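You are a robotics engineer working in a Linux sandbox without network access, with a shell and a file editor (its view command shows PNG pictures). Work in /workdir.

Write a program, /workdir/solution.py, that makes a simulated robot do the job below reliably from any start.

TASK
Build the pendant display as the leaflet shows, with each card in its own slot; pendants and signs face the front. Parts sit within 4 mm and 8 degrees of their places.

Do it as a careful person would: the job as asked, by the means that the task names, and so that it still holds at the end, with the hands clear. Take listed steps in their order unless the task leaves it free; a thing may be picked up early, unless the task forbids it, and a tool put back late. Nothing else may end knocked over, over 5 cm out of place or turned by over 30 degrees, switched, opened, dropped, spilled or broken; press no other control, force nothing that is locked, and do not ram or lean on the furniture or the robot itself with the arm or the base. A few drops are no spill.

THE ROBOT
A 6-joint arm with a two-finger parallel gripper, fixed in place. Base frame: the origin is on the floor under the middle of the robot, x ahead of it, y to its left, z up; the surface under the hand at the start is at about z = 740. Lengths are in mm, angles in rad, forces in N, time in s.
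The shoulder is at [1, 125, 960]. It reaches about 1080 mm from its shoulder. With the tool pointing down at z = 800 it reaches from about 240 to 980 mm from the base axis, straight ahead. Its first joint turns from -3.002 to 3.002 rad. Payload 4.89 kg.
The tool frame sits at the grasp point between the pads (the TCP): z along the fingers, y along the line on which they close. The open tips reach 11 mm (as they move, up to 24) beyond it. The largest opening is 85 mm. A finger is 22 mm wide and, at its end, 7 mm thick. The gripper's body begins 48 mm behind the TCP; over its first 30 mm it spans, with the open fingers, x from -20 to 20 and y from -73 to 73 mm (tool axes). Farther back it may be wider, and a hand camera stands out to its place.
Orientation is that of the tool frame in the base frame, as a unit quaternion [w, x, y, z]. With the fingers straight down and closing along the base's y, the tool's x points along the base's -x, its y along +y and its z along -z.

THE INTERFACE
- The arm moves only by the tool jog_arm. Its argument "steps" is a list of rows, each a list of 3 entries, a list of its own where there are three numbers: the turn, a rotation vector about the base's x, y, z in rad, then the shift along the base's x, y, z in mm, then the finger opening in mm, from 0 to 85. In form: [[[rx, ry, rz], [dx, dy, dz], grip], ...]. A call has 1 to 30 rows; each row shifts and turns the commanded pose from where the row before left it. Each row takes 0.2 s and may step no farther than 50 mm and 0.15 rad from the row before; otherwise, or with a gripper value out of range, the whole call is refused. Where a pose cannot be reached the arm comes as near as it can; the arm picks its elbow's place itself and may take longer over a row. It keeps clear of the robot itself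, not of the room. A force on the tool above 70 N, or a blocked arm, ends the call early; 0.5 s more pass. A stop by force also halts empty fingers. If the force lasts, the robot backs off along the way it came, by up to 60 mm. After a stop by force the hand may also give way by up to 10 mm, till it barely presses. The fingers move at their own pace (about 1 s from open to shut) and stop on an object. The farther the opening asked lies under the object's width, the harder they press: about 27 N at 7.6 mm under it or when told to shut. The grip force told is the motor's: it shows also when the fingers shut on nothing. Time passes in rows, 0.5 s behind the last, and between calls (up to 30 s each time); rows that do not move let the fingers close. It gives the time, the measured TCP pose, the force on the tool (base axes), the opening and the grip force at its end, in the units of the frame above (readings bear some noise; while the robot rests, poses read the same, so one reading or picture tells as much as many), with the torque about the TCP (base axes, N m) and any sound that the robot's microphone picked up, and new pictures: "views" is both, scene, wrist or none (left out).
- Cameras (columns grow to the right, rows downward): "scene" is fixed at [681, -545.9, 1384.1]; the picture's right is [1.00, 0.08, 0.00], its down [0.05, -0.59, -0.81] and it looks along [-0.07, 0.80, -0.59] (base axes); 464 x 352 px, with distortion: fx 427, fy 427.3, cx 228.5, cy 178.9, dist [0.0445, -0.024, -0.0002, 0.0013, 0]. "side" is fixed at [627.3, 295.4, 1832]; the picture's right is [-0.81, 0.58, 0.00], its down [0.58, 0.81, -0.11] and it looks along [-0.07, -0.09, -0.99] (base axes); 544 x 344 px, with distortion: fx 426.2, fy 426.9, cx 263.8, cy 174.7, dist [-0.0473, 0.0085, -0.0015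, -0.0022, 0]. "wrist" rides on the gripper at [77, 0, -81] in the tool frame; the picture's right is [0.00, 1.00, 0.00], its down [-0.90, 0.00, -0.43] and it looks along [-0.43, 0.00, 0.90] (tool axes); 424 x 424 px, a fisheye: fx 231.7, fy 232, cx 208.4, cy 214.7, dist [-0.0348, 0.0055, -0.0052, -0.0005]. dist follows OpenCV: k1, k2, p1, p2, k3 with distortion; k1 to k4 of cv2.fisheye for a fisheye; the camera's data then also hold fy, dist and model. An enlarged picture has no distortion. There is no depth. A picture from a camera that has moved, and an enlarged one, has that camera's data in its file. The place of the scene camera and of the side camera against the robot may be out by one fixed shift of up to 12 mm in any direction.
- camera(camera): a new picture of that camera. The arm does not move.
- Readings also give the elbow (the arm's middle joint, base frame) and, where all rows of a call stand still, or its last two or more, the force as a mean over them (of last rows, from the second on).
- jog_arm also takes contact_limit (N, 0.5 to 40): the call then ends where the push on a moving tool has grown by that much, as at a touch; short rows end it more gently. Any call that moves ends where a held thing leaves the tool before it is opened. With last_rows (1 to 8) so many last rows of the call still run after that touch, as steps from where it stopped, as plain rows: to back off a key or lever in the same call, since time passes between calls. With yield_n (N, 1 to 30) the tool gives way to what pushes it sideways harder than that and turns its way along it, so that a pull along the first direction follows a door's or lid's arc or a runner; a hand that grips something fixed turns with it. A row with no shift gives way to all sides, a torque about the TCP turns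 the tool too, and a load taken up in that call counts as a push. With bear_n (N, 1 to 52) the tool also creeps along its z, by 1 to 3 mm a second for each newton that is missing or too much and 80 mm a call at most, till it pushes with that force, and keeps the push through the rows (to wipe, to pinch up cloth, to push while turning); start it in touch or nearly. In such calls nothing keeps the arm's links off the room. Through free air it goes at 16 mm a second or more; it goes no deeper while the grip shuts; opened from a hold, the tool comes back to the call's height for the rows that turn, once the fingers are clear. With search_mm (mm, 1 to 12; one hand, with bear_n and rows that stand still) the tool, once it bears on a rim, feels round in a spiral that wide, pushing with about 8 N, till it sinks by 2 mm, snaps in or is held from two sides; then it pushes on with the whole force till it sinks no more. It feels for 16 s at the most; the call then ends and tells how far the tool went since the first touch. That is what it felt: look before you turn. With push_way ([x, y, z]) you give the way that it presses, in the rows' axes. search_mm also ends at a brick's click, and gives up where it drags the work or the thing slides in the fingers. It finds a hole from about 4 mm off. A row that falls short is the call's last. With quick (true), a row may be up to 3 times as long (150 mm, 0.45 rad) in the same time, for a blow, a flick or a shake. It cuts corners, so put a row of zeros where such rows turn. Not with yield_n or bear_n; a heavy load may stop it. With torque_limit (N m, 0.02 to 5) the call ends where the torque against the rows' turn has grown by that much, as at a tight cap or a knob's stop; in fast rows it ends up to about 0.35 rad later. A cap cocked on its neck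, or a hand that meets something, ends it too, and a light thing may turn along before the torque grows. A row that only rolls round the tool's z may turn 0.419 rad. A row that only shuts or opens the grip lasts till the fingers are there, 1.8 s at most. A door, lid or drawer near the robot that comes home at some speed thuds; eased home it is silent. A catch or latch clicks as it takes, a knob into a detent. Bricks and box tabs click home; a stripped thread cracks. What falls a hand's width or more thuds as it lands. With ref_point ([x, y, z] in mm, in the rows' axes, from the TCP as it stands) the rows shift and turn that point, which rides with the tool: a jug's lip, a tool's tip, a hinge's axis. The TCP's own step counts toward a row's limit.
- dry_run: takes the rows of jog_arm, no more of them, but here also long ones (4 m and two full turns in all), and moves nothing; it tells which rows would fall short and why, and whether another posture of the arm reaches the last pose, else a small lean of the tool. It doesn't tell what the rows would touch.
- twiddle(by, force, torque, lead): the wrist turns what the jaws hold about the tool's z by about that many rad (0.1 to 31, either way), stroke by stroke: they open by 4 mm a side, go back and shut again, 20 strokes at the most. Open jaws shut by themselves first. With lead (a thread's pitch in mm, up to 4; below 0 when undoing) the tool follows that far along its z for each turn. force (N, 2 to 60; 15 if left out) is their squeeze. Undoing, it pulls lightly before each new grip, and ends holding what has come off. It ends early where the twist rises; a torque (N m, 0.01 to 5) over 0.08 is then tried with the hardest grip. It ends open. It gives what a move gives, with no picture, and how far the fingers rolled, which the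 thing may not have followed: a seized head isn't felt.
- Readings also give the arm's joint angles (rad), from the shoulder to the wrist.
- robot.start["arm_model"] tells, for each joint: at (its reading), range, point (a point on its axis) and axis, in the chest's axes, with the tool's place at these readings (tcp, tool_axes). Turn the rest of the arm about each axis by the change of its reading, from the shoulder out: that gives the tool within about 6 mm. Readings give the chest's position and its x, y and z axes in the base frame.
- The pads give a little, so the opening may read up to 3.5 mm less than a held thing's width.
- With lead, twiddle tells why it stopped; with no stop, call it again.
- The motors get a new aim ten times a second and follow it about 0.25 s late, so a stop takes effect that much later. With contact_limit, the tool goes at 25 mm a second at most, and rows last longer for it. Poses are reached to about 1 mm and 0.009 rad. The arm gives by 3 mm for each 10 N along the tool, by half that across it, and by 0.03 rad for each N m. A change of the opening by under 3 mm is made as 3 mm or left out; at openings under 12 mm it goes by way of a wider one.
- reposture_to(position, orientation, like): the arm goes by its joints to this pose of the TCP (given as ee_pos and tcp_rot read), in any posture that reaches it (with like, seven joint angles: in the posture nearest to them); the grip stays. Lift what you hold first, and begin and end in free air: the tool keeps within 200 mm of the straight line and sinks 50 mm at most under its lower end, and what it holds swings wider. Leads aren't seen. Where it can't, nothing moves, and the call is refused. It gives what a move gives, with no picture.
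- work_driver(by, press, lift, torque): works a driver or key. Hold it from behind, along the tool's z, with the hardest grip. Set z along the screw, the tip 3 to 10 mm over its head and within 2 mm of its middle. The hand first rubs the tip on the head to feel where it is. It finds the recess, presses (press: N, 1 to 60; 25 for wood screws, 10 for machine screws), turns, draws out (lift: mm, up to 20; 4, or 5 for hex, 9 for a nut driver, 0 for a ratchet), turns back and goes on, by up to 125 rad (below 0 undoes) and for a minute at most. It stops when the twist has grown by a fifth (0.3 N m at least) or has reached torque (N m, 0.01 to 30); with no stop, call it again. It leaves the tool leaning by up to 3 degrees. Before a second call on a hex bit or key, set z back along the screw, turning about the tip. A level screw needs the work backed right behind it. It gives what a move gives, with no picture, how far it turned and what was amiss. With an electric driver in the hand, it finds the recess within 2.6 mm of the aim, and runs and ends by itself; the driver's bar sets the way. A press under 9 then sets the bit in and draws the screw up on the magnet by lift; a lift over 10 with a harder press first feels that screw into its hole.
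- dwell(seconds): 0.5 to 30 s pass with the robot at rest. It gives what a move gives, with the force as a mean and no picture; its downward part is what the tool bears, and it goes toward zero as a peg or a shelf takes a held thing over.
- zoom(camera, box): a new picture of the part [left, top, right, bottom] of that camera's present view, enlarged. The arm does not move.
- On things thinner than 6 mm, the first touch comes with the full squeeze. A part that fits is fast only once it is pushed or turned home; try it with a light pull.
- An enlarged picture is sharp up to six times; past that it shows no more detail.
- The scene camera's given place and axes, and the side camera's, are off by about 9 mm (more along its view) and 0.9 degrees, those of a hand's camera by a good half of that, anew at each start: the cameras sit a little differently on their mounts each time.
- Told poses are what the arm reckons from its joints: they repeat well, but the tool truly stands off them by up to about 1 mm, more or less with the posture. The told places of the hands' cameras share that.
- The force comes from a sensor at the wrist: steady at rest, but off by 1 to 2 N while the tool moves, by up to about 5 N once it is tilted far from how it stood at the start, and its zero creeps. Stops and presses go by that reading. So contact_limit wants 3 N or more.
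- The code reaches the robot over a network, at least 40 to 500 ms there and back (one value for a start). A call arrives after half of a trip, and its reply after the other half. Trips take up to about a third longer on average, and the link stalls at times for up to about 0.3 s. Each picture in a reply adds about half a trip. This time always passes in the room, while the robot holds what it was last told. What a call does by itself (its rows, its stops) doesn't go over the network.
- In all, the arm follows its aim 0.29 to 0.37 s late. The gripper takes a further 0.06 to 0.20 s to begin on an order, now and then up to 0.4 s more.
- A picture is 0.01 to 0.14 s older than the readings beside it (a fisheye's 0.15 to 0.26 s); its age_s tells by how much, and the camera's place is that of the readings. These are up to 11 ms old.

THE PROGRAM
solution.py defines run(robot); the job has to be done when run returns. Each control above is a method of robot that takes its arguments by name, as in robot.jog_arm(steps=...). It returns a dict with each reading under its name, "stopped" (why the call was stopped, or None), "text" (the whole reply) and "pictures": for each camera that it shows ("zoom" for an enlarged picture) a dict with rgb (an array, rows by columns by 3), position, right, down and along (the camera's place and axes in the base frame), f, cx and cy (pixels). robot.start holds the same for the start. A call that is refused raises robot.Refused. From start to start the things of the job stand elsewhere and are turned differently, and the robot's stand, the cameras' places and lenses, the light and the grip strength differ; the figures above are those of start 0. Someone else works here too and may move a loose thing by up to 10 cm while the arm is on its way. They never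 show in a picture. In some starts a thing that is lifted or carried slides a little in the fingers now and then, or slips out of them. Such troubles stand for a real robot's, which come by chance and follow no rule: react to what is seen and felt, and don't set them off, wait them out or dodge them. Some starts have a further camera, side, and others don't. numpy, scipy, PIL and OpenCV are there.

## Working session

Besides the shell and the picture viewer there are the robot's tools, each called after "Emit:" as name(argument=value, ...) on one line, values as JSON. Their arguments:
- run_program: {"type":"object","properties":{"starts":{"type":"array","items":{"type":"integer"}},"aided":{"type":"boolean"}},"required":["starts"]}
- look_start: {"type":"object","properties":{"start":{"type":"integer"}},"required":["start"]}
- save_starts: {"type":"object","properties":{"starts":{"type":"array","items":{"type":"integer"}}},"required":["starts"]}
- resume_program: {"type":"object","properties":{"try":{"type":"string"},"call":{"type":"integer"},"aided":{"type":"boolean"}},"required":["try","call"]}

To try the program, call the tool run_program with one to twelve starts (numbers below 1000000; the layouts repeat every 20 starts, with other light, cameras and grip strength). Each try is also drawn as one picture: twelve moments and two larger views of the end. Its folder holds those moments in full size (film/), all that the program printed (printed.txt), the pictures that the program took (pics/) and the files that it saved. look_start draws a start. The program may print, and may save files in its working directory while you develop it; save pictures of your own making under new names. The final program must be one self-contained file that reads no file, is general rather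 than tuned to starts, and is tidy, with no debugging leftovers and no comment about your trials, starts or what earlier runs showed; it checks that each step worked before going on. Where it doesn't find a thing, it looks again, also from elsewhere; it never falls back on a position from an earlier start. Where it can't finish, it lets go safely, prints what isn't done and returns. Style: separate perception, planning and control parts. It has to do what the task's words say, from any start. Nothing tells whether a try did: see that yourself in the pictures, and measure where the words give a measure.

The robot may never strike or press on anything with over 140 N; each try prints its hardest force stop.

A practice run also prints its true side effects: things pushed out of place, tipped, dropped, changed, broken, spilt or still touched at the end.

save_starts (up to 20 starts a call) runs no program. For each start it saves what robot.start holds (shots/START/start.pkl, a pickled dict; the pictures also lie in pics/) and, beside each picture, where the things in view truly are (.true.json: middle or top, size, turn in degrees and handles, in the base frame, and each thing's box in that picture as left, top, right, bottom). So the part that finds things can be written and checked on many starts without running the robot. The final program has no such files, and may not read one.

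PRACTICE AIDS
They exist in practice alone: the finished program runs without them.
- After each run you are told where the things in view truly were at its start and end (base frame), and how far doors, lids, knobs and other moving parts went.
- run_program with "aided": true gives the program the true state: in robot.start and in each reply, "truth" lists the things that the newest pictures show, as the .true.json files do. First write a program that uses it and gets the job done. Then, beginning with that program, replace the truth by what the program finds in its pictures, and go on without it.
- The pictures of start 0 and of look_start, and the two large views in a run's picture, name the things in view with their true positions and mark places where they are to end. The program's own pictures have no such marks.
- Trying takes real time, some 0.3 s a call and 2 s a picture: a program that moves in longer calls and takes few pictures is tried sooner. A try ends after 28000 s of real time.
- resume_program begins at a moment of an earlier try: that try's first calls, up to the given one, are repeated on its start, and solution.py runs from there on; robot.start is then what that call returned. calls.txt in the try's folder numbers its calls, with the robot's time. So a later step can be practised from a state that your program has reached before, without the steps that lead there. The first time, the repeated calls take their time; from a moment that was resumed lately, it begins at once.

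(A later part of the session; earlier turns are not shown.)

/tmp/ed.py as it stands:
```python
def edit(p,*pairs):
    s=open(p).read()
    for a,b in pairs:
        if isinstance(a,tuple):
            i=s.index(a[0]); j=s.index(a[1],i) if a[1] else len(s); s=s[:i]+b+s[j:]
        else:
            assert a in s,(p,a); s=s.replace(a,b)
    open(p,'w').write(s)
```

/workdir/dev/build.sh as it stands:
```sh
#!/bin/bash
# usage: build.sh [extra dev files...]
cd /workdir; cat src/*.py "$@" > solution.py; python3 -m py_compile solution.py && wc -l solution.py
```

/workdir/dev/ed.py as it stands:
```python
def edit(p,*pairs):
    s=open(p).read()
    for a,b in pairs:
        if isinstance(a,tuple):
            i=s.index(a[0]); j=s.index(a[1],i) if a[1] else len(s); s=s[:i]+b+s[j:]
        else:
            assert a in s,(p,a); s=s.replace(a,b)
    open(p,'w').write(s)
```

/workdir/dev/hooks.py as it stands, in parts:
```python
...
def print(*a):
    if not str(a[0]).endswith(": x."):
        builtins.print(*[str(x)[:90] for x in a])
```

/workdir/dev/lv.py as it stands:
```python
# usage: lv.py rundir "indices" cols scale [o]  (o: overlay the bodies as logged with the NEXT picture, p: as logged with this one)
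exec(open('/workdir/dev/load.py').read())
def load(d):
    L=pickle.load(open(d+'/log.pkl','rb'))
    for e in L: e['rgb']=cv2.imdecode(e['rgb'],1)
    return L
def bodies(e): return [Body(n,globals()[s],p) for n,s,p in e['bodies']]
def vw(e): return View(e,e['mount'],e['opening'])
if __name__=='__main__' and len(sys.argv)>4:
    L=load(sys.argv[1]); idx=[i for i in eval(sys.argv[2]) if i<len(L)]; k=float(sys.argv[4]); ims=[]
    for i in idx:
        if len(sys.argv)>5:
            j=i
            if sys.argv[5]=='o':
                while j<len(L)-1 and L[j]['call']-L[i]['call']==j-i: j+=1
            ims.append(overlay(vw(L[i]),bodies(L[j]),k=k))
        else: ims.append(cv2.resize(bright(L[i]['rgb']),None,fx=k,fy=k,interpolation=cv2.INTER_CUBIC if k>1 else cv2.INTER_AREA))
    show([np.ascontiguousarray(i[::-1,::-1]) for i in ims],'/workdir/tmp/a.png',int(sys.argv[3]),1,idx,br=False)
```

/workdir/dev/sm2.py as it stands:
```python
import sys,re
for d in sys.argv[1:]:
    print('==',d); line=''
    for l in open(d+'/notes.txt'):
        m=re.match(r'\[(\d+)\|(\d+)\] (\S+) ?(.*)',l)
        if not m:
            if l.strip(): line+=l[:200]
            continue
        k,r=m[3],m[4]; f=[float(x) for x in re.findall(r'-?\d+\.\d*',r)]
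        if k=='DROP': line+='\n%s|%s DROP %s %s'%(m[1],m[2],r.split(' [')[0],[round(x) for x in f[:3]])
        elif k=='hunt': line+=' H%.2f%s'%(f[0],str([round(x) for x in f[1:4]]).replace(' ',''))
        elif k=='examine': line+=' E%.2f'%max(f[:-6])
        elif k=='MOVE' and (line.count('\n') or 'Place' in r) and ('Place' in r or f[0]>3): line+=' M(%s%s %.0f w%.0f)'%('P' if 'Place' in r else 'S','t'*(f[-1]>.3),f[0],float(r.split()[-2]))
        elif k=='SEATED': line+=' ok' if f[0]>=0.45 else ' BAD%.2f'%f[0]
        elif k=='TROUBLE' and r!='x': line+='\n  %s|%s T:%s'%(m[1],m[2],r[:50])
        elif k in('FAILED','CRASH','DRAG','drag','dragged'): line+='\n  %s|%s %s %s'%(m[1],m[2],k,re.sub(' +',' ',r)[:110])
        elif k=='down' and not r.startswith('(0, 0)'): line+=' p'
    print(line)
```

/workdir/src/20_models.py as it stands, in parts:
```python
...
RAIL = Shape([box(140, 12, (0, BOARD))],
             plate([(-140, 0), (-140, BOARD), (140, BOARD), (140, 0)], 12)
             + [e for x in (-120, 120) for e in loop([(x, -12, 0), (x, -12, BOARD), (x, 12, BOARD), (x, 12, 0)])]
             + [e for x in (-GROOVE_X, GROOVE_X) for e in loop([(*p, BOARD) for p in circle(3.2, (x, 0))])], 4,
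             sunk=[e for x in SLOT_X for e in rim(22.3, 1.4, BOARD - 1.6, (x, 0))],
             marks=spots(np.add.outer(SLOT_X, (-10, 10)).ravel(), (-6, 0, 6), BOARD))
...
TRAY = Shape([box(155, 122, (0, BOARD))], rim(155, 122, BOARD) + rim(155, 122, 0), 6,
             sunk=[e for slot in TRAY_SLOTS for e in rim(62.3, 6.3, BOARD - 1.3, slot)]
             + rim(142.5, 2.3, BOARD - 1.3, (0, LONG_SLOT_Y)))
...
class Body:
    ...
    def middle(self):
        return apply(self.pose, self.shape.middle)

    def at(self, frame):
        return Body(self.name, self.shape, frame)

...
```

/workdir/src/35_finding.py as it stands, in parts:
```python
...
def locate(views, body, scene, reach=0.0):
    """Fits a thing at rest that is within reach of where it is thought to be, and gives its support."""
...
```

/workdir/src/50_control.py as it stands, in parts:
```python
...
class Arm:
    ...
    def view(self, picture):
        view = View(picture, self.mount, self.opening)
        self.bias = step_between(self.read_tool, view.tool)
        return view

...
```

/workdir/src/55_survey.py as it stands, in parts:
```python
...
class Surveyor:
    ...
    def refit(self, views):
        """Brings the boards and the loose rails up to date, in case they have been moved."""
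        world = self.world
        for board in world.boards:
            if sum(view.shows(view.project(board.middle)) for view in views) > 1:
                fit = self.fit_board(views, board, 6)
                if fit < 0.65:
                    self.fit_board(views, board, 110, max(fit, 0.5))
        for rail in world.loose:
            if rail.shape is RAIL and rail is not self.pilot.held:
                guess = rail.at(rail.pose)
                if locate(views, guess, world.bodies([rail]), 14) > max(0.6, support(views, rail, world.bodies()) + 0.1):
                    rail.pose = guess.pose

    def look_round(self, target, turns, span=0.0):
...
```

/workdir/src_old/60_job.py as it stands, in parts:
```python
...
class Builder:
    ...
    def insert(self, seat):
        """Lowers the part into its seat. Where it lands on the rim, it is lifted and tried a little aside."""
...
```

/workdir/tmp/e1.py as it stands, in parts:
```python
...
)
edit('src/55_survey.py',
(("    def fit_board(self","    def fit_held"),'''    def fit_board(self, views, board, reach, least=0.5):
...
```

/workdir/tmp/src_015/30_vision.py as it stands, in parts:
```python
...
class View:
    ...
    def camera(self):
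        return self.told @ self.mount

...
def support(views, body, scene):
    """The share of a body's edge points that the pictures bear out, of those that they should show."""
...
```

```bash
cd /workdir && grep -v "rival\|orient" runs/017_start39/notes.txt | awk -F'[][|]' '($2>=85 && $2<=160) || ($2>=280 && $2<=320)' | cut -c1-170; grep -h "not where it was" runs/01*/printed.txt | sort | uniq -c
```

```text
[85|33] pick side [ 0.981  0.725 -0.536 -0.002 -0.001 -0.014]
[89|35] pick side [ 0.701  0.339 -0.109 -0.001  0.     0.   ]
[91|35] grip 11.9 [0.3 1.3 0.6]
[93|35] STOP stopped in row 21: the held thing left the tool; the comma [-0.3  1.2  0.2]
[93|35] TROUBLE the part slipped out of the fingers
[108|43] base 0.72 [-2.125 -0.046 -1.279 -0.    -0.    -0.004]
[108|43] rack 0.81 [ 0.958  0.833 -1.137 -0.    -0.    -0.002]
[108|43] hunt [((1.49), [730.0, 227.0, 818.0]), ((0.77), [708.0, 208.0, 832.0]), ((0.77), [731.0, 229.0, 817.0])]
[114|45] examine side [(0.69)] [-0.062 -0.015 -0.098 -0.004  0.001 -0.004]
[114|45] MOVE right side side 1.7 Seat [130.     15.      8.      0.      0.      1.571] [20.     0.    70.298  0.     3.142  0.   ] 12.0 0.0
[116|46] pick side [-0.08  -0.282  0.263 -0.     0.002  0.   ]
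[120|48] pick side [0.758 0.786 0.315 0.    0.001 0.001]
[122|48] grip 11.9 [0.7 0.7 0.8]
[126|50] base 0.84 [ 1.008  0.612  0.967  0.    -0.     0.004]
[126|50] held 0.58 [ 0.235  0.149 -0.195  0.     0.002 -0.001]
[126|50] held 0.57 [ 0.106  0.168  0.192  0.     0.019 -0.002]
[126|50] miss 1.37 [-1.273  0.432 27.166  0.003 -0.005 -0.004]
[129|52] base 0.82 [-0.124 -0.151  0.473 -0.    -0.     0.   ]
[129|52] held 0.76 [ 0.156  0.117  0.048  0.     0.001 -0.002]
[129|52] held 0.76 [ 0.172  0.163  0.055  0.001  0.016 -0.002]
[129|52] miss 1.13 [-0.49  -0.909 -0.062  0.003 -0.006 -0.003]
[132|54] base 0.86 [ 0.233  0.161 -0.101 -0.    -0.    -0.001]
[132|54] held 0.71 [ 0.19   0.247 -0.038  0.001  0.001 -0.003]
[132|54] held 0.72 [ 0.311  0.302 -0.277  0.001  0.026 -0.003]
[132|54] miss 0.61 [-0.208  0.14  -0.057  0.     0.003  0.007]
[134|54] STOP stopped in row 19: the force on the tool changed by as muc [-0.4  0.9  1. ]
[134|54] down (0, 0) True [-0.786  0.441  0.175 -0.     0.009  0.005] 0.2 [-0.4  0.9  1. ]
[138|55] base 0.68 [-1.065 -1.678 -0.069 -0.     0.     0.   ]
[138|55] SEATED right side 0.71 [-0.304 -0.194 -0.227  0.001  0.01  -0.003]
[138|55] MOVE bottom rail rail 0.0 Seat [  0. -31.  32.   0.   0.   0.] [-0.     0.    28.931  0.     3.142  0.   ] 24.0 0.0
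[142|57] TROUBLE the rail is not where it was
[148|59] tray 0.85 [ 1.067 -0.128 -0.169 -0.    -0.    -0.001]
[153|61] examine rail [(0.88), (0.59)] [ 0.396  0.087 -0.457  0.003 -0.     0.   ]
[153|61] MOVE bottom rail rail 0.0 Seat [  0. -31.  32.   0.   0.   0.] [ 0.    -0.    28.931 -3.142  0.     0.   ] 24.0 0.0
[157|63] pick rail [-0.597  1.185 -0.154 -0.     0.001 -0.002]
[160|65] pick rail [-0.452 -0.393 -0.039 -0.     0.     0.   ]
[282|114] base 0.82 [ 0.127  0.058  0.088 -0.    -0.     0.   ]
[282|114] held 0.92 [ 0.002  0.249  0.156  0.     0.008 -0.001]
[282|114] miss 0.74 [-0.363  0.218 -0.05   0.003 -0.006 -0.003]
[284|114] STOP stopped in row 19: the force on the tool changed by as muc [0.2 1.2 0.9]
[284|114] down (0, 0) True [ 0.367  0.327 -0.048  0.003 -0.002 -0.003] -0.0 [0.2 1.2 0.9]
[288|115] base 0.84 [ 0.841 -1.094 -1.235 -0.    -0.     0.002]
[288|115] SEATED middle rail 0.9 [ 0.194  0.108  0.022  0.002 -0.001 -0.004]
[288|115] MOVE top rail rail 2.0 Seat [ 0. 41. 76.  0.  0.  0.] [-0.     0.    32.931  0.     3.142  0.   ] 24.0 0.0
[292|117] pick rail [-0.405  0.611 -0.004  0.    -0.001 -0.   ]
[293|117] STOP stopped in row 15: the force on the tool changed by as muc [0.  1.8 0.8]
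[293|117] TROUBLE the fingers met something at the rail
[299|119] base 0.75 [-1.142 -1.984  0.049 -0.    -0.    -0.006]
[304|121] examine rail [(0.88), (0.55)] [ 0.695  0.253 -0.456  0.001  0.     0.001]
[304|121] MOVE top rail rail 2.0 Seat [ 0. 41. 76.  0.  0.  0.] [ 0.    -0.    32.931 -3.142  0.     0.   ] 24.0 0.0
[308|123] pick rail [-0.623  0.449 -0.088  0.     0.001 -0.   ]
[311|125] pick rail [ 0.169 -0.322 -0.204 -0.     0.     0.001]
[313|125] grip 24.0 [-0.1  1.6  1. ]
[317|127] base 0.79 [ 0.699  0.876  0.258  0.    -0.     0.001]
[317|127] held 0.86 [-0.34   0.063  0.691  0.     0.012  0.003]
[317|127] miss 1.38 [-0.994 -0.638 70.39  -0.003 -0.013 -0.002]
[320|129] base 0.86 [-0.225  0.127  0.293  0.    -0.    -0.002]
[320|129] held 0.95 [-0.05   0.219  0.042  0.     0.     0.001]
[320|129] miss 1.13 [ 1.217 -0.136  0.955 -0.004  0.007  0.002]
      2 TROUBLE header the display is not where it was
      1 TROUBLE header the header is not where it was
      1 TROUBLE middle rail the rail is not where it was
      1 TROUBLE nameplate the display is not where it was
      3 TROUBLE teal diamond card the display is not where it was
      1 TROUBLE teal ring card the display is not where it was
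      6 TROUBLE teal round card the display is not where it was
      2 TROUBLE white bar card the display is not where it was
      2 TROUBLE white diamond card the display is not where it was
      1 TROUBLE white ring card the display is not where it was
      4 TROUBLE white round card the display is not where it was
      1 black diamond card: the black diamond card is not where it was.
      2 black diamond card: the tray is not where it was.
      1 black ring card: the black ring card is not where it was.
      1 black ring card: the tray is not where it was.
      1 black round card: the black round card is not where it was.
      1 bottom rail: the rail is not where it was.
      1 left side: the tray is not where it was.
      3 teal bar card: the teal bar card is not where it was.
     13 teal ring card: the teal ring card is not where it was.
      1 teal round card: the teal round card is not where it was.
      3 top rail: the rail is not where it was.
      1 white round card: the white round card is not where it was.
```

```bash
cd /workdir && python3 dev/lv.py runs/017_start39 "[56,57,116,117]" 2 1.1 p
```

```text
(no output)
```

View /workdir/tmp/a.png

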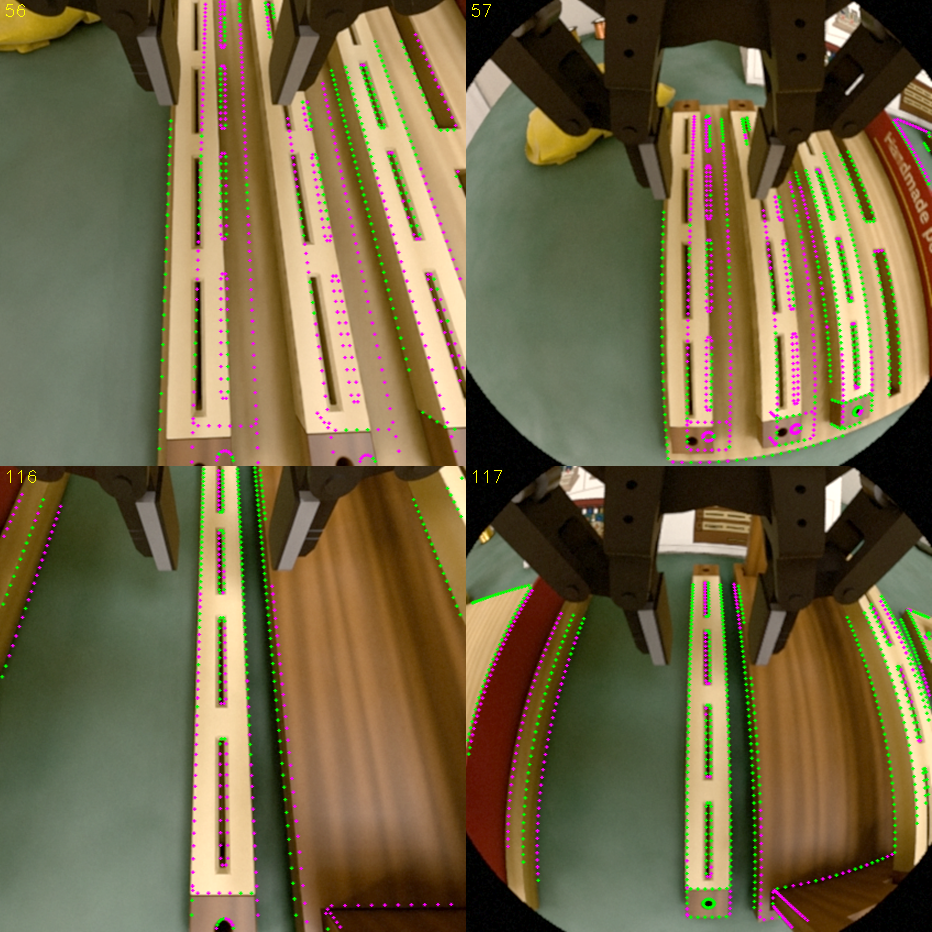

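```bash
cd /workdir && grep "rail?\|rail pattern" runs/017_start39/notes.txt | head -12; cat > tmp/t73.py <<'E'
import sys,re; sys.argv=sys.argv[:1]
exec(open('/workdir/dev/lv.py').read())
L=load('runs/017_start39')
for i in (13,30,36,44,56,60,62):
    print(i,[b.middle.round().tolist() for b in bodies(L[i]) if b.shape in (RAIL,TRAY)])
E
python3 tmp/t73.py; python3 dev/lv.py runs/017_start39 "[7,13,33,58]" 2 1.1 p
```

```text
[16|7] rail? 0.88 [338. 383. 769.] 1.0
[16|7] rail? 0.84 [375. 346. 769.] 1.0
[16|7] rail? 0.83 [301. 420. 769.] 1.0
[16|7] rail? 0.62 [340. 380. 773.] -0.0
[16|7] rail? 0.58 [302. 415. 773.] -0.0
[16|7] rail? 0.49 [323. 398. 772.] -0.0
[16|7] rail? 0.46 [360. 360. 771.] -0.0
[16|7] rail? 0.45 [320. 397. 768.] 1.0
[16|7] rail? 0.44 [377. 342. 772.] -0.0
[16|7] rail? 0.42 [356. 371. 769.] 1.0
[27|12] rail pattern 0.774538516998291
[27|12] rail pattern 0.8524849551419418
13 [[375.0, 346.0, 751.0], [338.0, 383.0, 769.0], [375.0, 346.0, 769.0], [301.0, 420.0, 769.0]]
30 [[375.0, 346.0, 751.0], [338.0, 383.0, 769.0], [375.0, 346.0, 769.0], [301.0, 420.0, 769.0]]
36 [[375.0, 346.0, 751.0], [338.0, 383.0, 769.0], [375.0, 346.0, 769.0], [301.0, 420.0, 769.0]]
44 [[375.0, 346.0, 751.0], [347.0, 376.0, 769.0], [375.0, 346.0, 769.0], [314.0, 412.0, 769.0]]
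56 [[375.0, 346.0, 751.0], [347.0, 376.0, 769.0], [375.0, 346.0, 769.0], [314.0, 412.0, 769.0]]
60 [[376.0, 347.0, 751.0], [339.0, 384.0, 768.0], [376.0, 347.0, 769.0], [302.0, 421.0, 768.0]]
62 [[376.0, 347.0, 751.0], [339.0, 384.0, 768.0], [376.0, 347.0, 769.0], [302.0, 421.0, 769.0]]
```

View /workdir/tmp/a.png

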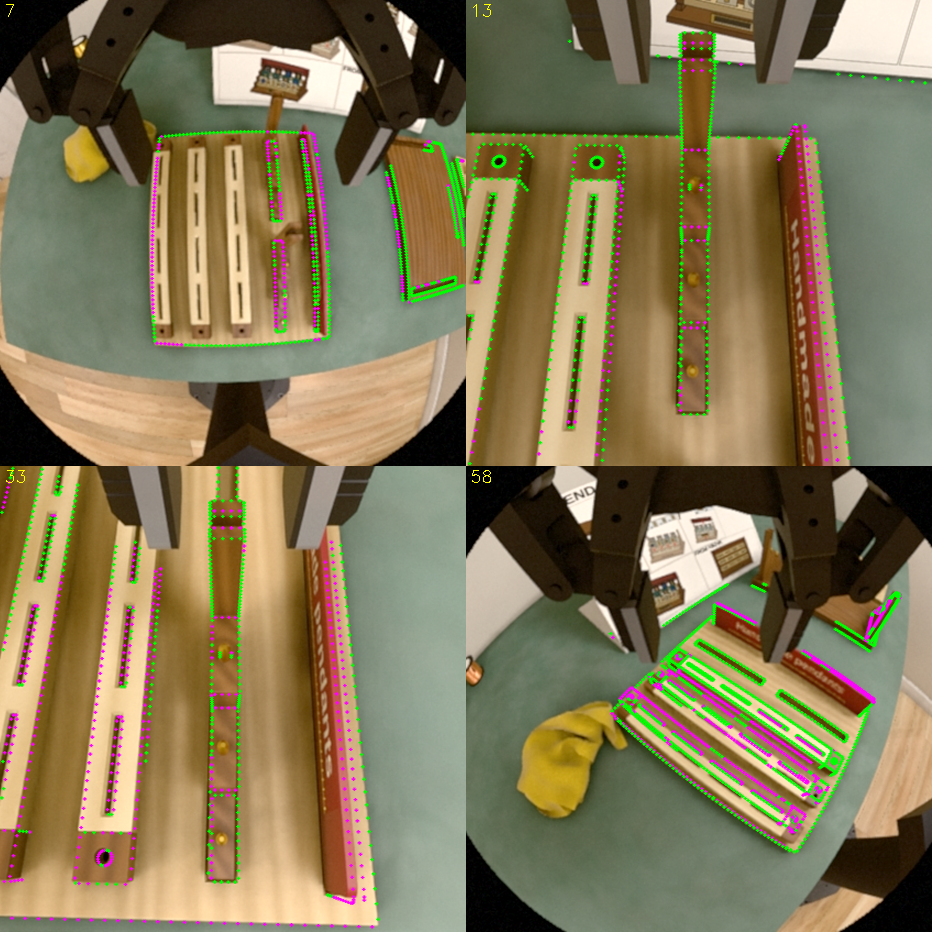

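```bash
cd /workdir && python3 - <<'E'
import sys; sys.path.insert(0,'dev')
from ed import edit
edit('src/55_survey.py',
("""            if rail.shape is RAIL and rail is not self.pilot.held:
                guess = rail.at(rail.pose)
                if locate(views, guess, world.bodies([rail]), 14) > max(0.6, support(views, rail, world.bodies()) + 0.1):
                    rail.pose = guess.pose
""","""            near = [view for view in views if np.linalg.norm(view.camera[:3, 3] - rail.middle) < 430]
            if rail.shape is RAIL and rail is not self.pilot.held and len(near) > 1:
                guess = rail.at(rail.pose)
                if locate(near, guess, world.bodies([rail]), 14) > max(0.62, support(near, rail, world.bodies()) + 0.1):
                    rail.pose = guess.pose
"""))
E
dev/build.sh dev/hooks.py
```

```text
2390 solution.py
```

Emit:
run_program(starts=[21,22,23,24,25,26,27,29])

```text
start 21: the program ran to its end; ended at 1411 s after 532 calls; force stops 0; side effects: none; picture: runs/018_start21/film.png
truly, at the start (base frame, mm): display base middle [552.0, 183.0, 749.0], turned -48.0 degrees; stepped side middle [299.0, 271.0, 810.0], turned -45.0 degrees; stepped side middle [407.0, 378.0, 810.0], turned -45.0 degrees; slotted rail middle [243.0, 436.0, 767.0], turned 45.0 degrees; slotted rail middle [280.0, 399.0, 767.0], turned 45.0 degrees; slotted rail middle [316.0, 362.0, 767.0], turned 45.0 degrees; header sign middle [388.0, 289.0, 773.0], turned -135.0 degrees; brass nameplate middle [677.0, -111.0, 773.0], turned -43.0 degrees; round pendant card middle [780.0, -2.0, 775.0], turned -43.0 degrees; bar pendant card middle [761.0, -126.0, 775.0], turned -43.0 degrees; ring pendant card middle [763.0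, 86.0, 775.0], turned -43.0 degrees; diamond pendant card middle [745.0, -39.0, 775.0], turned -43.0 degrees; bar pendant card middle [656.0, -28.0, 775.0], turned -43.0 degrees; ring pendant card middle [868.0, -12.0, 775.0], turned -43.0 degrees; diamond pendant card middle [797.0, -88.0, 775.0], turned -43.0 degrees; round pendant card middle [692.0, 10.0, 775.0], turned -43.0 degrees
truly, at the end (base frame, mm): display base middle [552.0, 183.0, 749.0], turned -48.0 degrees; stepped side middle [649.0, 96.0, 814.0], turned -48.0 degrees; stepped side middle [476.0, 289.0, 814.0], turned -48.0 degrees; slotted rail middle [582.0, 209.0, 825.0], turned 132.0 degrees; slotted rail middle [556.0, 186.0, 803.0], turned 132.0 degrees; slotted rail middle [529.0, 162.0, 781.0], turned 132.0 degrees; header sign middle [603.0, 229.0, 879.0], turned -48.0 degrees; brass nameplate middle [502.0, 138.0, 764.0], turned -48.0 degrees; round pendant card middle [466.0, 226.0, 807.0], turned -48.0 degrees; bar pendant card middle [507.0, 182.0, 807.0], turned -48.0 degrees; ring pendant card middle [548.0, 138.0, 807.0], turned -48.0 degrees; diamond pendant card middle [587.0, 93.0, 807.0], turned -48.0 degrees; bar pendant card middle [494.0, 252.0, 829.0], turned -48.0 degrees; ring pendant card middle [533.0, 207.0, 829.0], turned -48.0 degrees; diamond pendant card middle [575.0, 162.0, 829.0], turned -48.0 degrees; round pendant card middle [613.0, 116.0, 829.0], turned -48.0 degrees
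The display is built.

start 22: the program ran to its end; ended at 1341 s after 562 calls; force stops 0; side effects: none; picture: runs/018_start22/film.png
truly, at the start (base frame, mm): display base middle [689.0, 127.0, 749.0], turned -130.0 degrees; stepped side middle [429.0, 256.0, 810.0], turned -45.0 degrees; stepped side middle [536.0, 363.0, 810.0], turned -45.0 degrees; slotted rail middle [372.0, 420.0, 767.0], turned 45.0 degrees; slotted rail middle [409.0, 383.0, 767.0], turned 45.0 degrees; slotted rail middle [445.0, 347.0, 767.0], turned 45.0 degrees; header sign middle [518.0, 274.0, 773.0], turned -135.0 degrees; brass nameplate middle [787.0, -132.0, 773.0], turned -46.0 degrees; round pendant card middle [895.0, -28.0, 775.0], turned -46.0 degrees; bar pendant card middle [871.0, -151.0, 775.0], turned -46.0 degrees; ring pendant card middle [882.0, 61.0, 775.0], turned -46.0 degrees; diamond pendant card middle [858.0, -63.0, 775.0], turned -46.0 degrees; bar pendant card middle [770.0, -48.0, 775.0], turned -46.0 degrees; ring pendant card middle [983.0, -42.0, 775.0], turned -46.0 degrees; diamond pendant card middle [908.0, -115.0, 775.0], turned -46.0 degrees; round pendant card middle [807.0, -12.0, 775.0], turned -46.0 degrees
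truly, at the end (base frame, mm): display base middle [689.0, 126.0, 749.0], turned -130.0 degrees; stepped side middle [784.0, 217.0, 814.0], turned -130.0 degrees; stepped side middle [618.0, 17.0, 814.0], turned -130.0 degrees; slotted rail middle [665.0, 146.0, 781.0], turned 51.0 degrees; slotted rail middle [721.0, 99.0, 825.0], turned 50.0 degrees; slotted rail middle [692.0, 123.0, 803.0], turned 50.0 degrees; header sign middle [743.0, 82.0, 879.0], turned -130.0 degrees; brass nameplate middle [636.0, 170.0, 764.0], turned -130.0 degrees; round pendant card middle [719.0, 218.0, 807.0], turned -129.0 degrees; bar pendant card middle [682.0, 171.0, 807.0], turned -129.0 degrees; ring pendant card middle [646.0, 124.0, 807.0], turned -130.0 degrees; diamond pendant card middle [606.0, 78.0, 807.0], turned -129.0 degrees; bar pendant card middle [747.0, 194.0, 829.0], turned -130.0 degrees; ring pendant card middle [709.0, 148.0, 829.0], turned -130.0 degrees; diamond pendant card middle [671.0, 102.0, 829.0], turned -130.0 degrees; round pendant card middle [632.0, 56.0, 829.0], turned -130.0 degrees
The display is built.

start 23: the program ran to its end; ended at 1121 s after 478 calls; force stops 0; side effects: none; picture: runs/018_start23/film.png
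truly, at the start (base frame, mm): display base middle [572.0, 125.0, 749.0], turned -50.0 degrees; stepped side middle [322.0, 221.0, 810.0], turned -45.0 degrees; stepped side middle [430.0, 328.0, 810.0], turned -45.0 degrees; slotted rail middle [266.0, 385.0, 767.0], turned 45.0 degrees; slotted rail middle [303.0, 348.0, 767.0], turned 45.0 degrees; slotted rail middle [339.0, 311.0, 767.0], turned 45.0 degrees; header sign middle [412.0, 239.0, 773.0], turned -135.0 degrees; brass nameplate middle [684.0, -174.0, 773.0], turned -48.0 degrees; round pendant card middle [794.0, -73.0, 775.0], turned -48.0 degrees; bar pendant card middle [767.0, -196.0, 775.0], turned -48.0 degrees; ring pendant card middle [785.0, 16.0, 775.0], turned -48.0 degrees; diamond pendant card middle [757.0, -108.0, 775.0], turned -48.0 degrees; bar pendant card middle [670.0, -89.0, 775.0], turned -48.0 degrees; ring pendant card middle [882.0, -91.0, 775.0], turned -48.0 degrees; diamond pendant card middle [805.0, -161.0, 775.0], turned -48.0 degrees; round pendant card middle [708.0, -55.0, 775.0], turned -48.0 degrees
truly, at the end (base frame, mm): display base middle [572.0, 125.0, 749.0], turned -50.0 degrees; stepped side middle [667.0, 35.0, 814.0], turned -50.0 degrees; stepped side middle [500.0, 234.0, 814.0], turned -50.0 degrees; slotted rail middle [576.0, 128.0, 803.0], turned 130.0 degrees; slotted rail middle [603.0, 151.0, 825.0], turned 130.0 degrees; slotted rail middle [548.0, 106.0, 781.0], turned 130.0 degrees; header sign middle [624.0, 169.0, 879.0], turned -50.0 degrees; brass nameplate middle [520.0, 81.0, 764.0], turned -50.0 degrees; round pendant card middle [487.0, 172.0, 807.0], turned -50.0 degrees; bar pendant card middle [528.0, 128.0, 807.0], turned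 -50.0 degrees; ring pendant card middle [568.0, 84.0, 807.0], turned -50.0 degrees; diamond pendant card middle [607.0, 38.0, 807.0], turned -50.0 degrees; bar pendant card middle [516.0, 194.0, 829.0], turned -50.0 degrees; ring pendant card middle [558.0, 151.0, 829.0], turned -50.0 degrees; diamond pendant card middle [594.0, 104.0, 829.0], turned -50.0 degrees; round pendant card middle [632.0, 58.0, 829.0], turned -50.0 degrees
top rail: the part slipped out of the fingers.
The display is built.

start 24: the program ran to its end; ended at 1231 s after 501 calls; force stops 0; side effects: none; picture: runs/018_start24/film.png
truly, at the start (base frame, mm): display base middle [490.0, 184.0, 749.0], turned -36.0 degrees; stepped side middle [252.0, 291.0, 810.0], turned -45.0 degrees; stepped side middle [359.0, 399.0, 810.0], turned -45.0 degrees; slotted rail middle [195.0, 455.0, 767.0], turned 45.0 degrees; slotted rail middle [232.0, 419.0, 767.0], turned 45.0 degrees; slotted rail middle [269.0, 382.0, 767.0], turned 45.0 degrees; header sign middle [341.0, 310.0, 773.0], turned -135.0 degrees; brass nameplate middle [626.0, -101.0, 773.0], turned -43.0 degrees; round pendant card middle [728.0, 9.0, 775.0], turned -43.0 degrees; bar pendant card middle [711.0, -116.0, 775.0], turned -43.0 degrees; ring pendant card middle [711.0, 96.0, 775.0], turned -43.0 degrees; diamond pendant card middle [693.0, -29.0, 775.0], turned -43.0 degrees; bar pendant card middle [605.0, -18.0, 775.0], turned -43.0 degrees; ring pendant card middle [817.0, -1.0, 775.0], turned -43.0 degrees; diamond pendant card middle [746.0, -78.0, 775.0], turned -43.0 degrees; round pendant card middle [640.0, 20.0, 775.0], turned -43.0 degrees
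truly, at the end (base frame, mm): display base middle [490.0, 184.0, 749.0], turned -36.0 degrees; stepped side middle [393.0, 272.0, 814.0], turned -36.0 degrees; stepped side middle [604.0, 119.0, 814.0], turned -36.0 degrees; slotted rail middle [472.0, 158.0, 781.0], turned -36.0 degrees; slotted rail middle [493.0, 187.0, 803.0], turned -36.0 degrees; slotted rail middle [514.0, 216.0, 825.0], turned -36.0 degrees; header sign middle [530.0, 240.0, 879.0], turned -36.0 degrees; brass nameplate middle [450.0, 129.0, 764.0], turned -36.0 degrees; round pendant card middle [397.0, 209.0, 807.0], turned -36.0 degrees; bar pendant card middle [446.0, 175.0, 807.0], turned -36.0 degrees; ring pendant card middle [494.0, 138.0, 807.0], turned -36.0 degrees; diamond pendant card middle [543.0, 103.0, 807.0], turned -36.0 degrees; bar pendant card middle [419.0, 237.0, 829.0], turned -36.0 degrees; ring pendant card middle [467.0, 202.0, 829.0], turned -36.0 degrees; diamond pendant card middle [518.0, 170.0, 829.0], turned -36.0 degrees; round pendant card middle [564.0, 131.0, 829.0], turned -36.0 degrees
black bar card: the part slipped out of the fingers.
nameplate: the part slipped out of the fingers.
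The display is built.

start 25: the program ran to its end; ended at 1221 s after 469 calls; force stops 1, the hardest at 70 N; side effects: none; picture: runs/018_start25/film.png
truly, at the start (base frame, mm): display base middle [589.0, 126.0, 749.0], turned 83.0 degrees; stepped side middle [358.0, 256.0, 810.0], turned -45.0 degrees; stepped side middle [465.0, 363.0, 810.0], turned -45.0 degrees; slotted rail middle [301.0, 420.0, 767.0], turned 45.0 degrees; slotted rail middle [338.0, 383.0, 767.0], turned 45.0 degrees; slotted rail middle [375.0, 347.0, 767.0], turned 45.0 degrees; header sign middle [447.0, 274.0, 773.0], turned -135.0 degrees; brass nameplate middle [717.0, -146.0, 773.0], turned -45.0 degrees; round pendant card middle [823.0, -40.0, 775.0], turned -45.0 degrees; bar pendant card middle [801.0, -164.0, 775.0], turned -45.0 degrees; ring pendant card middle [809.0, 48.0, 775.0], turned -45.0 degrees; diamond pendant card middle [787.0, -76.0, 775.0], turned -45.0 degrees; bar pendant card middle [699.0, -62.0, 775.0], turned -45.0 degrees; ring pendant card middle [911.0, -53.0, 775.0], turned -45.0 degrees; diamond pendant card middle [838.0, -127.0, 775.0], turned -45.0 degrees; round pendant card middle [735.0, -26.0, 775.0], turned -45.0 degrees
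truly, at the end (base frame, mm): display base middle [588.0, 126.0, 749.0], turned 83.0 degrees; stepped side middle [557.0, -1.0, 814.0], turned 83.0 degrees; stepped side middle [590.0, 257.0, 814.0], turned 83.0 degrees; slotted rail middle [620.0, 122.0, 781.0], turned 83.0 degrees; slotted rail middle [584.0, 126.0, 803.0], turned 83.0 degrees; slotted rail middle [549.0, 131.0, 825.0], turned 83.0 degrees; header sign middle [520.0, 134.0, 879.0], turned 83.0 degrees; brass nameplate middle [656.0, 117.0, 764.0], turned 83.0 degrees; round pendant card middle [612.0, 32.0, 807.0], turned 83.0 degrees; bar pendant card middle [619.0, 92.0, 807.0], turned 83.0 degrees; ring pendant card middle [625.0, 152.0, 807.0], turned 83.0 degrees; diamond pendant card middle [630.0, 212.0, 807.0], turned 83.0 degrees; bar pendant card middle [571.0, 38.0, 829.0], turned 83.0 degrees; ring pendant card middle [580.0, 97.0, 829.0], turned 83.0 degrees; diamond pendant card middle [591.0, 156.0, 829.0], turned 83.0 degrees; round pendant card middle [599.0, 215.0, 829.0], turned 83.0 degrees
The display is built.

start 26: the program ran to its end; ended at 1396 s after 598 calls; force stops 0; side effects: none; picture: runs/018_start26/film.png
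truly, at the start (base frame, mm): display base middle [629.0, 315.0, 749.0], turned -44.0 degrees; stepped side middle [358.0, 397.0, 810.0], turned -45.0 degrees; stepped side middle [465.0, 505.0, 810.0], turned -45.0 degrees; slotted rail middle [301.0, 562.0, 767.0], turned 45.0 degrees; slotted rail middle [338.0, 525.0, 767.0], turned 45.0 degrees; slotted rail middle [375.0, 488.0, 767.0], turned 45.0 degrees; header sign middle [447.0, 416.0, 773.0], turned -135.0 degrees; brass nameplate middle [730.0, 1.0, 773.0], turned -45.0 degrees; round pendant card middle [836.0, 106.0, 775.0], turned -45.0 degrees; bar pendant card middle [814.0, -18.0, 775.0], turned -45.0 degrees; ring pendant card middle [823.0, 194.0, 775.0], turned -45.0 degrees; diamond pendant card middle [800.0, 70.0, 775.0], turned -45.0 degrees; bar pendant card middle [712.0, 84.0, 775.0], turned -45.0 degrees; ring pendant card middle [924.0, 92.0, 775.0], turned -45.0 degrees; diamond pendant card middle [850.0, 19.0, 775.0], turned -45.0 degrees; round pendant card middle [749.0, 121.0, 775.0], turned -45.0 degrees
truly, at the end (base frame, mm): display base middle [629.0, 315.0, 749.0], turned -45.0 degrees; stepped side middle [731.0, 235.0, 814.0], turned -45.0 degrees; stepped side middle [547.0, 417.0, 814.0], turned -45.0 degrees; slotted rail middle [607.0, 293.0, 781.0], turned -45.0 degrees; slotted rail middle [632.0, 319.0, 803.0], turned -45.0 degrees; slotted rail middle [657.0, 345.0, 825.0], turned -45.0 degrees; header sign middle [677.0, 365.0, 879.0], turned -45.0 degrees; brass nameplate middle [580.0, 266.0, 764.0], turned -45.0 degrees; round pendant card middle [541.0, 355.0, 807.0], turned -45.0 degrees; bar pendant card middle [583.0, 313.0, 807.0], turned -45.0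 degrees; ring pendant card middle [626.0, 271.0, 807.0], turned -45.0 degrees; diamond pendant card middle [669.0, 228.0, 807.0], turned -45.0 degrees; bar pendant card middle [569.0, 383.0, 829.0], turned -45.0 degrees; ring pendant card middle [609.0, 338.0, 829.0], turned -45.0 degrees; diamond pendant card middle [653.0, 297.0, 829.0], turned -45.0 degrees; round pendant card middle [693.0, 253.0, 829.0], turned -45.0 degrees
black diamond card: the part slipped out of the fingers.
black diamond card: the part slipped out of the fingers.
black diamond card: the part slipped out of the fingers.
teal diamond card: the part slipped out of the fingers.
The display is built.

start 27: the program ran to its end; ended at 1248 s after 444 calls; force stops 0; side effects: none; picture: runs/018_start27/film.png
truly, at the start (base frame, mm): display base middle [566.0, 321.0, 749.0], turned -44.0 degrees; stepped side middle [322.0, 433.0, 810.0], turned -45.0 degrees; stepped side middle [430.0, 540.0, 810.0], turned -45.0 degrees; slotted rail middle [266.0, 597.0, 767.0], turned 45.0 degrees; slotted rail middle [303.0, 560.0, 767.0], turned 45.0 degrees; slotted rail middle [339.0, 523.0, 767.0], turned 45.0 degrees; header sign middle [412.0, 451.0, 773.0], turned -135.0 degrees; brass nameplate middle [684.0, 47.0, 773.0], turned -48.0 degrees; round pendant card middle [796.0, 146.0, 775.0], turned -48.0 degrees; bar pendant card middle [767.0, 24.0, 775.0], turned -48.0 degrees; ring pendant card middle [788.0, 235.0, 775.0], turned -48.0 degrees; diamond pendant card middle [758.0, 112.0, 775.0], turned -48.0 degrees; bar pendant card middle [671.0, 132.0, 775.0], turned -48.0 degrees; ring pendant card middle [883.0, 128.0, 775.0], turned -48.0 degrees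; diamond pendant card middle [805.0, 59.0, 775.0], turned -48.0 degrees; round pendant card middle [709.0, 166.0, 775.0], turned -48.0 degrees
truly, at the end (base frame, mm): display base middle [566.0, 321.0, 749.0], turned -44.0 degrees; stepped side middle [484.0, 422.0, 814.0], turned -44.0 degrees; stepped side middle [671.0, 241.0, 814.0], turned -44.0 degrees; slotted rail middle [570.0, 325.0, 803.0], turned -44.0 degrees; slotted rail middle [595.0, 350.0, 825.0], turned -44.0 degrees; slotted rail middle [545.0, 299.0, 781.0], turned -44.0 degrees; header sign middle [615.0, 370.0, 879.0], turned -44.0 degrees; brass nameplate middle [519.0, 272.0, 764.0], turned -44.0 degrees; round pendant card middle [477.0, 360.0, 807.0], turned -44.0 degrees; bar pendant card middle [524.0, 321.0, 807.0], turned -44.0 degrees; ring pendant card middle [567.0, 279.0, 807.0], turned -44.0 degrees; diamond pendant card middle [607.0, 235.0, 807.0], turned -44.0 degrees; bar pendant card middle [504.0, 387.0, 829.0], turned -44.0 degrees; ring pendant card middle [549.0, 347.0, 829.0], turned -44.0 degrees; diamond pendant card middle [590.0, 301.0, 829.0], turned -44.0 degrees; round pendant card middle [632.0, 259.0, 829.0], turned -44.0 degrees
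The display is built.

start 29: the program ran to its end; ended at 1222 s after 518 calls; force stops 0; side effects: none; picture: runs/018_start29/film.png
truly, at the start (base frame, mm): display base middle [479.0, 256.0, 749.0], turned -45.0 degrees; stepped side middle [216.0, 327.0, 810.0], turned -45.0 degrees; stepped side middle [324.0, 434.0, 810.0], turned -45.0 degrees; slotted rail middle [160.0, 491.0, 767.0], turned 45.0 degrees; slotted rail middle [196.0, 454.0, 767.0], turned 45.0 degrees; slotted rail middle [233.0, 417.0, 767.0], turned 45.0 degrees; header sign middle [305.0, 345.0, 773.0], turned -135.0 degrees; brass nameplate middle [573.0, -60.0, 773.0], turned -47.0 degrees; round pendant card middle [682.0, 43.0, 775.0], turned -47.0 degrees; bar pendant card middle [656.0, -80.0, 775.0], turned -47.0 degrees; ring pendant card middle [671.0, 132.0, 775.0], turned -47.0 degrees; diamond pendant card middle [645.0, 8.0, 775.0], turned -47.0 degrees; bar pendant card middle [558.0, 25.0, 775.0], turned -47.0 degrees; ring pendant card middle [770.0, 27.0, 775.0], turned -47.0 degrees; diamond pendant card middle [694.0, -44.0, 775.0], turned -47.0 degrees; round pendant card middle [595.0, 60.0, 775.0], turned -47.0 degrees
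truly, at the end (base frame, mm): display base middle [479.0, 255.0, 749.0], turned -46.0 degrees; stepped side middle [581.0, 173.0, 814.0], turned -46.0 degrees; stepped side middle [399.0, 359.0, 814.0], turned -45.0 degrees; slotted rail middle [508.0, 284.0, 825.0], turned 134.0 degrees; slotted rail middle [483.0, 259.0, 803.0], turned 134.0 degrees; slotted rail middle [457.0, 233.0, 781.0], turned 134.0 degrees; header sign middle [528.0, 303.0, 879.0], turned -45.0 degrees; brass nameplate middle [430.0, 207.0, 764.0], turned -46.0 degrees; round pendant card middle [391.0, 295.0, 807.0], turned -46.0 degrees; bar pendant card middle [437.0, 256.0, 807.0], turned -46.0 degrees; ring pendant card middle [477.0, 211.0, 807.0], turned -46.0 degrees; diamond pendant card middle [518.0, 168.0, 807.0], turned -46.0 degrees; bar pendant card middle [418.0, 321.0, 829.0], turned -46.0 degrees; ring pendant card middle [460.0, 278.0, 829.0], turned -46.0 degrees; diamond pendant card middle [501.0, 236.0, 829.0], turned -46.0 degrees; round pendant card middle [544.0, 194.0, 829.0], turned -46.0 degrees
nameplate: the part slipped out of the fingers.
The display is built.
```

```bash
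cd /workdir; python3 dev/sm2.py runs/018_* | cut -c1-300; grep -n "STOP" runs/018_start25/notes.txt | grep -v "changed by as" ; grep -v "rival\|orient" runs/018_start25/notes.txt | grep -B8 -A8 "STOP.*\(above\|70\|exceed\|force on the tool [^c]\)" | cut -c1-180; cat runs/018_start25/printed.txt; head -5 runs/018_start25/calls.txt
```

```text
== runs/018_start21
 ok ok ok ok ok ok ok ok ok ok ok ok ok p ok ok ok ok ok p p BAD0.43 E0.55
  439|147 DRAG nameplate -16.0 [499.446 138.763 808.557 -1.097 2.944 0. ] [-60.486 -52.359 0. ]
  445|147 drag [-1.2 1.2 4.4] [ 0.596 -0.991 0.014 0.002 0. 0.001]
  446|147 dragged [-0.2 0.5 1.1] [79.052 -1.324 1.614 0.003 0.001 0.001] E0.06 H1.76[500,137,769] E0.70 M(S 9 w3) p p p p p p p p p p p p p p p p ok ok ok ok ok ok ok ok ok ok ok ok ok ok ok
== runs/018_start22
 ok ok ok ok ok ok ok ok ok ok BAD0.26 E0.48 H1.64[709,140,834] E0.76 p p ok ok ok ok BAD0.27 E0.76 p p p ok ok p BAD0.23 E0.70 p p p ok ok p p p p p p p ok ok ok ok ok ok ok ok ok ok ok ok ok ok ok
== runs/018_start23
 ok ok ok ok
  147|63 T:the part slipped out of the fingers H2.21[303,348,766] E0.84 ok ok ok ok ok ok p ok ok ok ok p p ok ok p p ok ok ok ok ok ok ok ok ok ok ok ok ok ok ok ok ok
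== runs/018_start24
 ok ok ok ok ok ok ok p p p p ok
  220|77 T:the part slipped out of the fingers H1.48[677,60,775] E0.69 ok ok ok ok ok ok ok ok ok ok
  453|154 T:the part slipped out of the fingers H2.17[624,-99,773] E0.78 ok ok ok ok ok ok ok ok ok ok ok ok ok ok ok
== runs/018_start25
 ok p p p ok ok ok ok ok ok ok ok ok ok ok ok ok ok ok ok ok p p p p p p p p ok ok ok ok ok ok ok ok ok ok ok ok ok ok ok
== runs/018_start26
 ok ok ok ok ok ok
  189|77 T:the part slipped out of the fingers H1.45[765,35,776] E0.86
  218|89 T:the part slipped out of the fingers H1.55[754,40,782] E0.69 M(S 5 w2)
  246|101 T:the part slipped out of the fingers H1.55[753,41,782] E0.73 M(S 5 w2) p p p p p p p ok ok ok ok ok
  384|139 T:the part slipped out of the fingers H1.68[764,120,785] E0.90 M(P 7 w44) E0.81 ok ok ok ok ok ok ok ok ok ok ok ok ok ok ok ok ok ok ok ok ok ok
== runs/018_start27
 ok ok ok ok ok ok ok ok p ok ok p p ok p ok ok ok ok ok ok ok ok ok ok ok ok ok ok ok ok ok ok ok ok ok ok
== runs/018_start29
 ok ok E0.69 ok ok ok ok ok ok ok ok ok p ok ok ok ok ok ok ok ok
  460|161 T:the part slipped out of the fingers H1.95[573,-61,772] E0.86 ok ok ok ok ok ok ok ok ok ok E0.69 ok ok ok ok ok
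384:[454|131] STOP stopped in row 1: the force on the tool passed its limit a [ 0.6 -1.3  1.1]
[447|131] STOP stopped in row 10: the force on the tool changed by as muc [ 0.5 -1.7  1.5]
[447|131] down (0, -1.3) True [-0.954 -2.851  4.877  0.001 -0.003  0.002] 4.9 [ 0.5 -1.7  1.5]
[449|131] STOP stopped in row 10: the force on the tool changed by as muc [ 0.7 -1.4  1.9]
[449|131] down (-3, 0) True [-3.284 -1.146  4.607  0.001 -0.003  0.002] 4.6 [ 0.7 -1.4  1.9]
[451|131] STOP stopped in row 11: the force on the tool changed by as muc [ 0.3 -1.3  1.4]
[451|131] down (3, 0) True [ 3.058 -1.326  4.839  0.001  0.     0.002] 4.8 [ 0.3 -1.3  1.4]
[453|131] STOP stopped in row 12: the force on the tool changed by as muc [ 0.9  0.5 -0.1]
[453|131] down (0, 2.6) True [ 0.635  1.286  2.095  0.001 -0.005  0.003] 2.1 [ 0.9  0.5 -0.1]
[454|131] STOP stopped in row 1: the force on the tool passed its limit a [ 0.6 -1.3  1.1]
[458|132] base 0.76 [-0.535  0.838 -0.49   0.     0.     0.006]
[458|132] SEATED nameplate 0.93 [-0.292  0.273  0.29   0.068  0.001  0.002]
[460|133] base 0.81 [ 0.825 -1.477  0.226  0.    -0.    -0.004]
[460|133] SEATED black ring card 0.84 [ 0.231  0.158 -0.04   0.026  0.     0.002]
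[460|133] SEATED black diamond card 0.89 [-0.07   0.616  0.048  0.088  0.     0.   ]
[460|133] SEATED black round card 0.88 [-0.105  0.096  0.     0.014 -0.     0.   ]
[460|133] SEATED black bar card 0.85 [-0.554  0.529 -0.021  0.08  -0.     0.   ]
[462|134] base 0.78 [-0.025  0.244  0.045  0.    -0.     0.001]
The display is built.
1 3.9 s jog_arm
2 4.0 s camera
3 7.2 s jog_arm
4 7.3 s camera
5 10.5 s jog_arm
```

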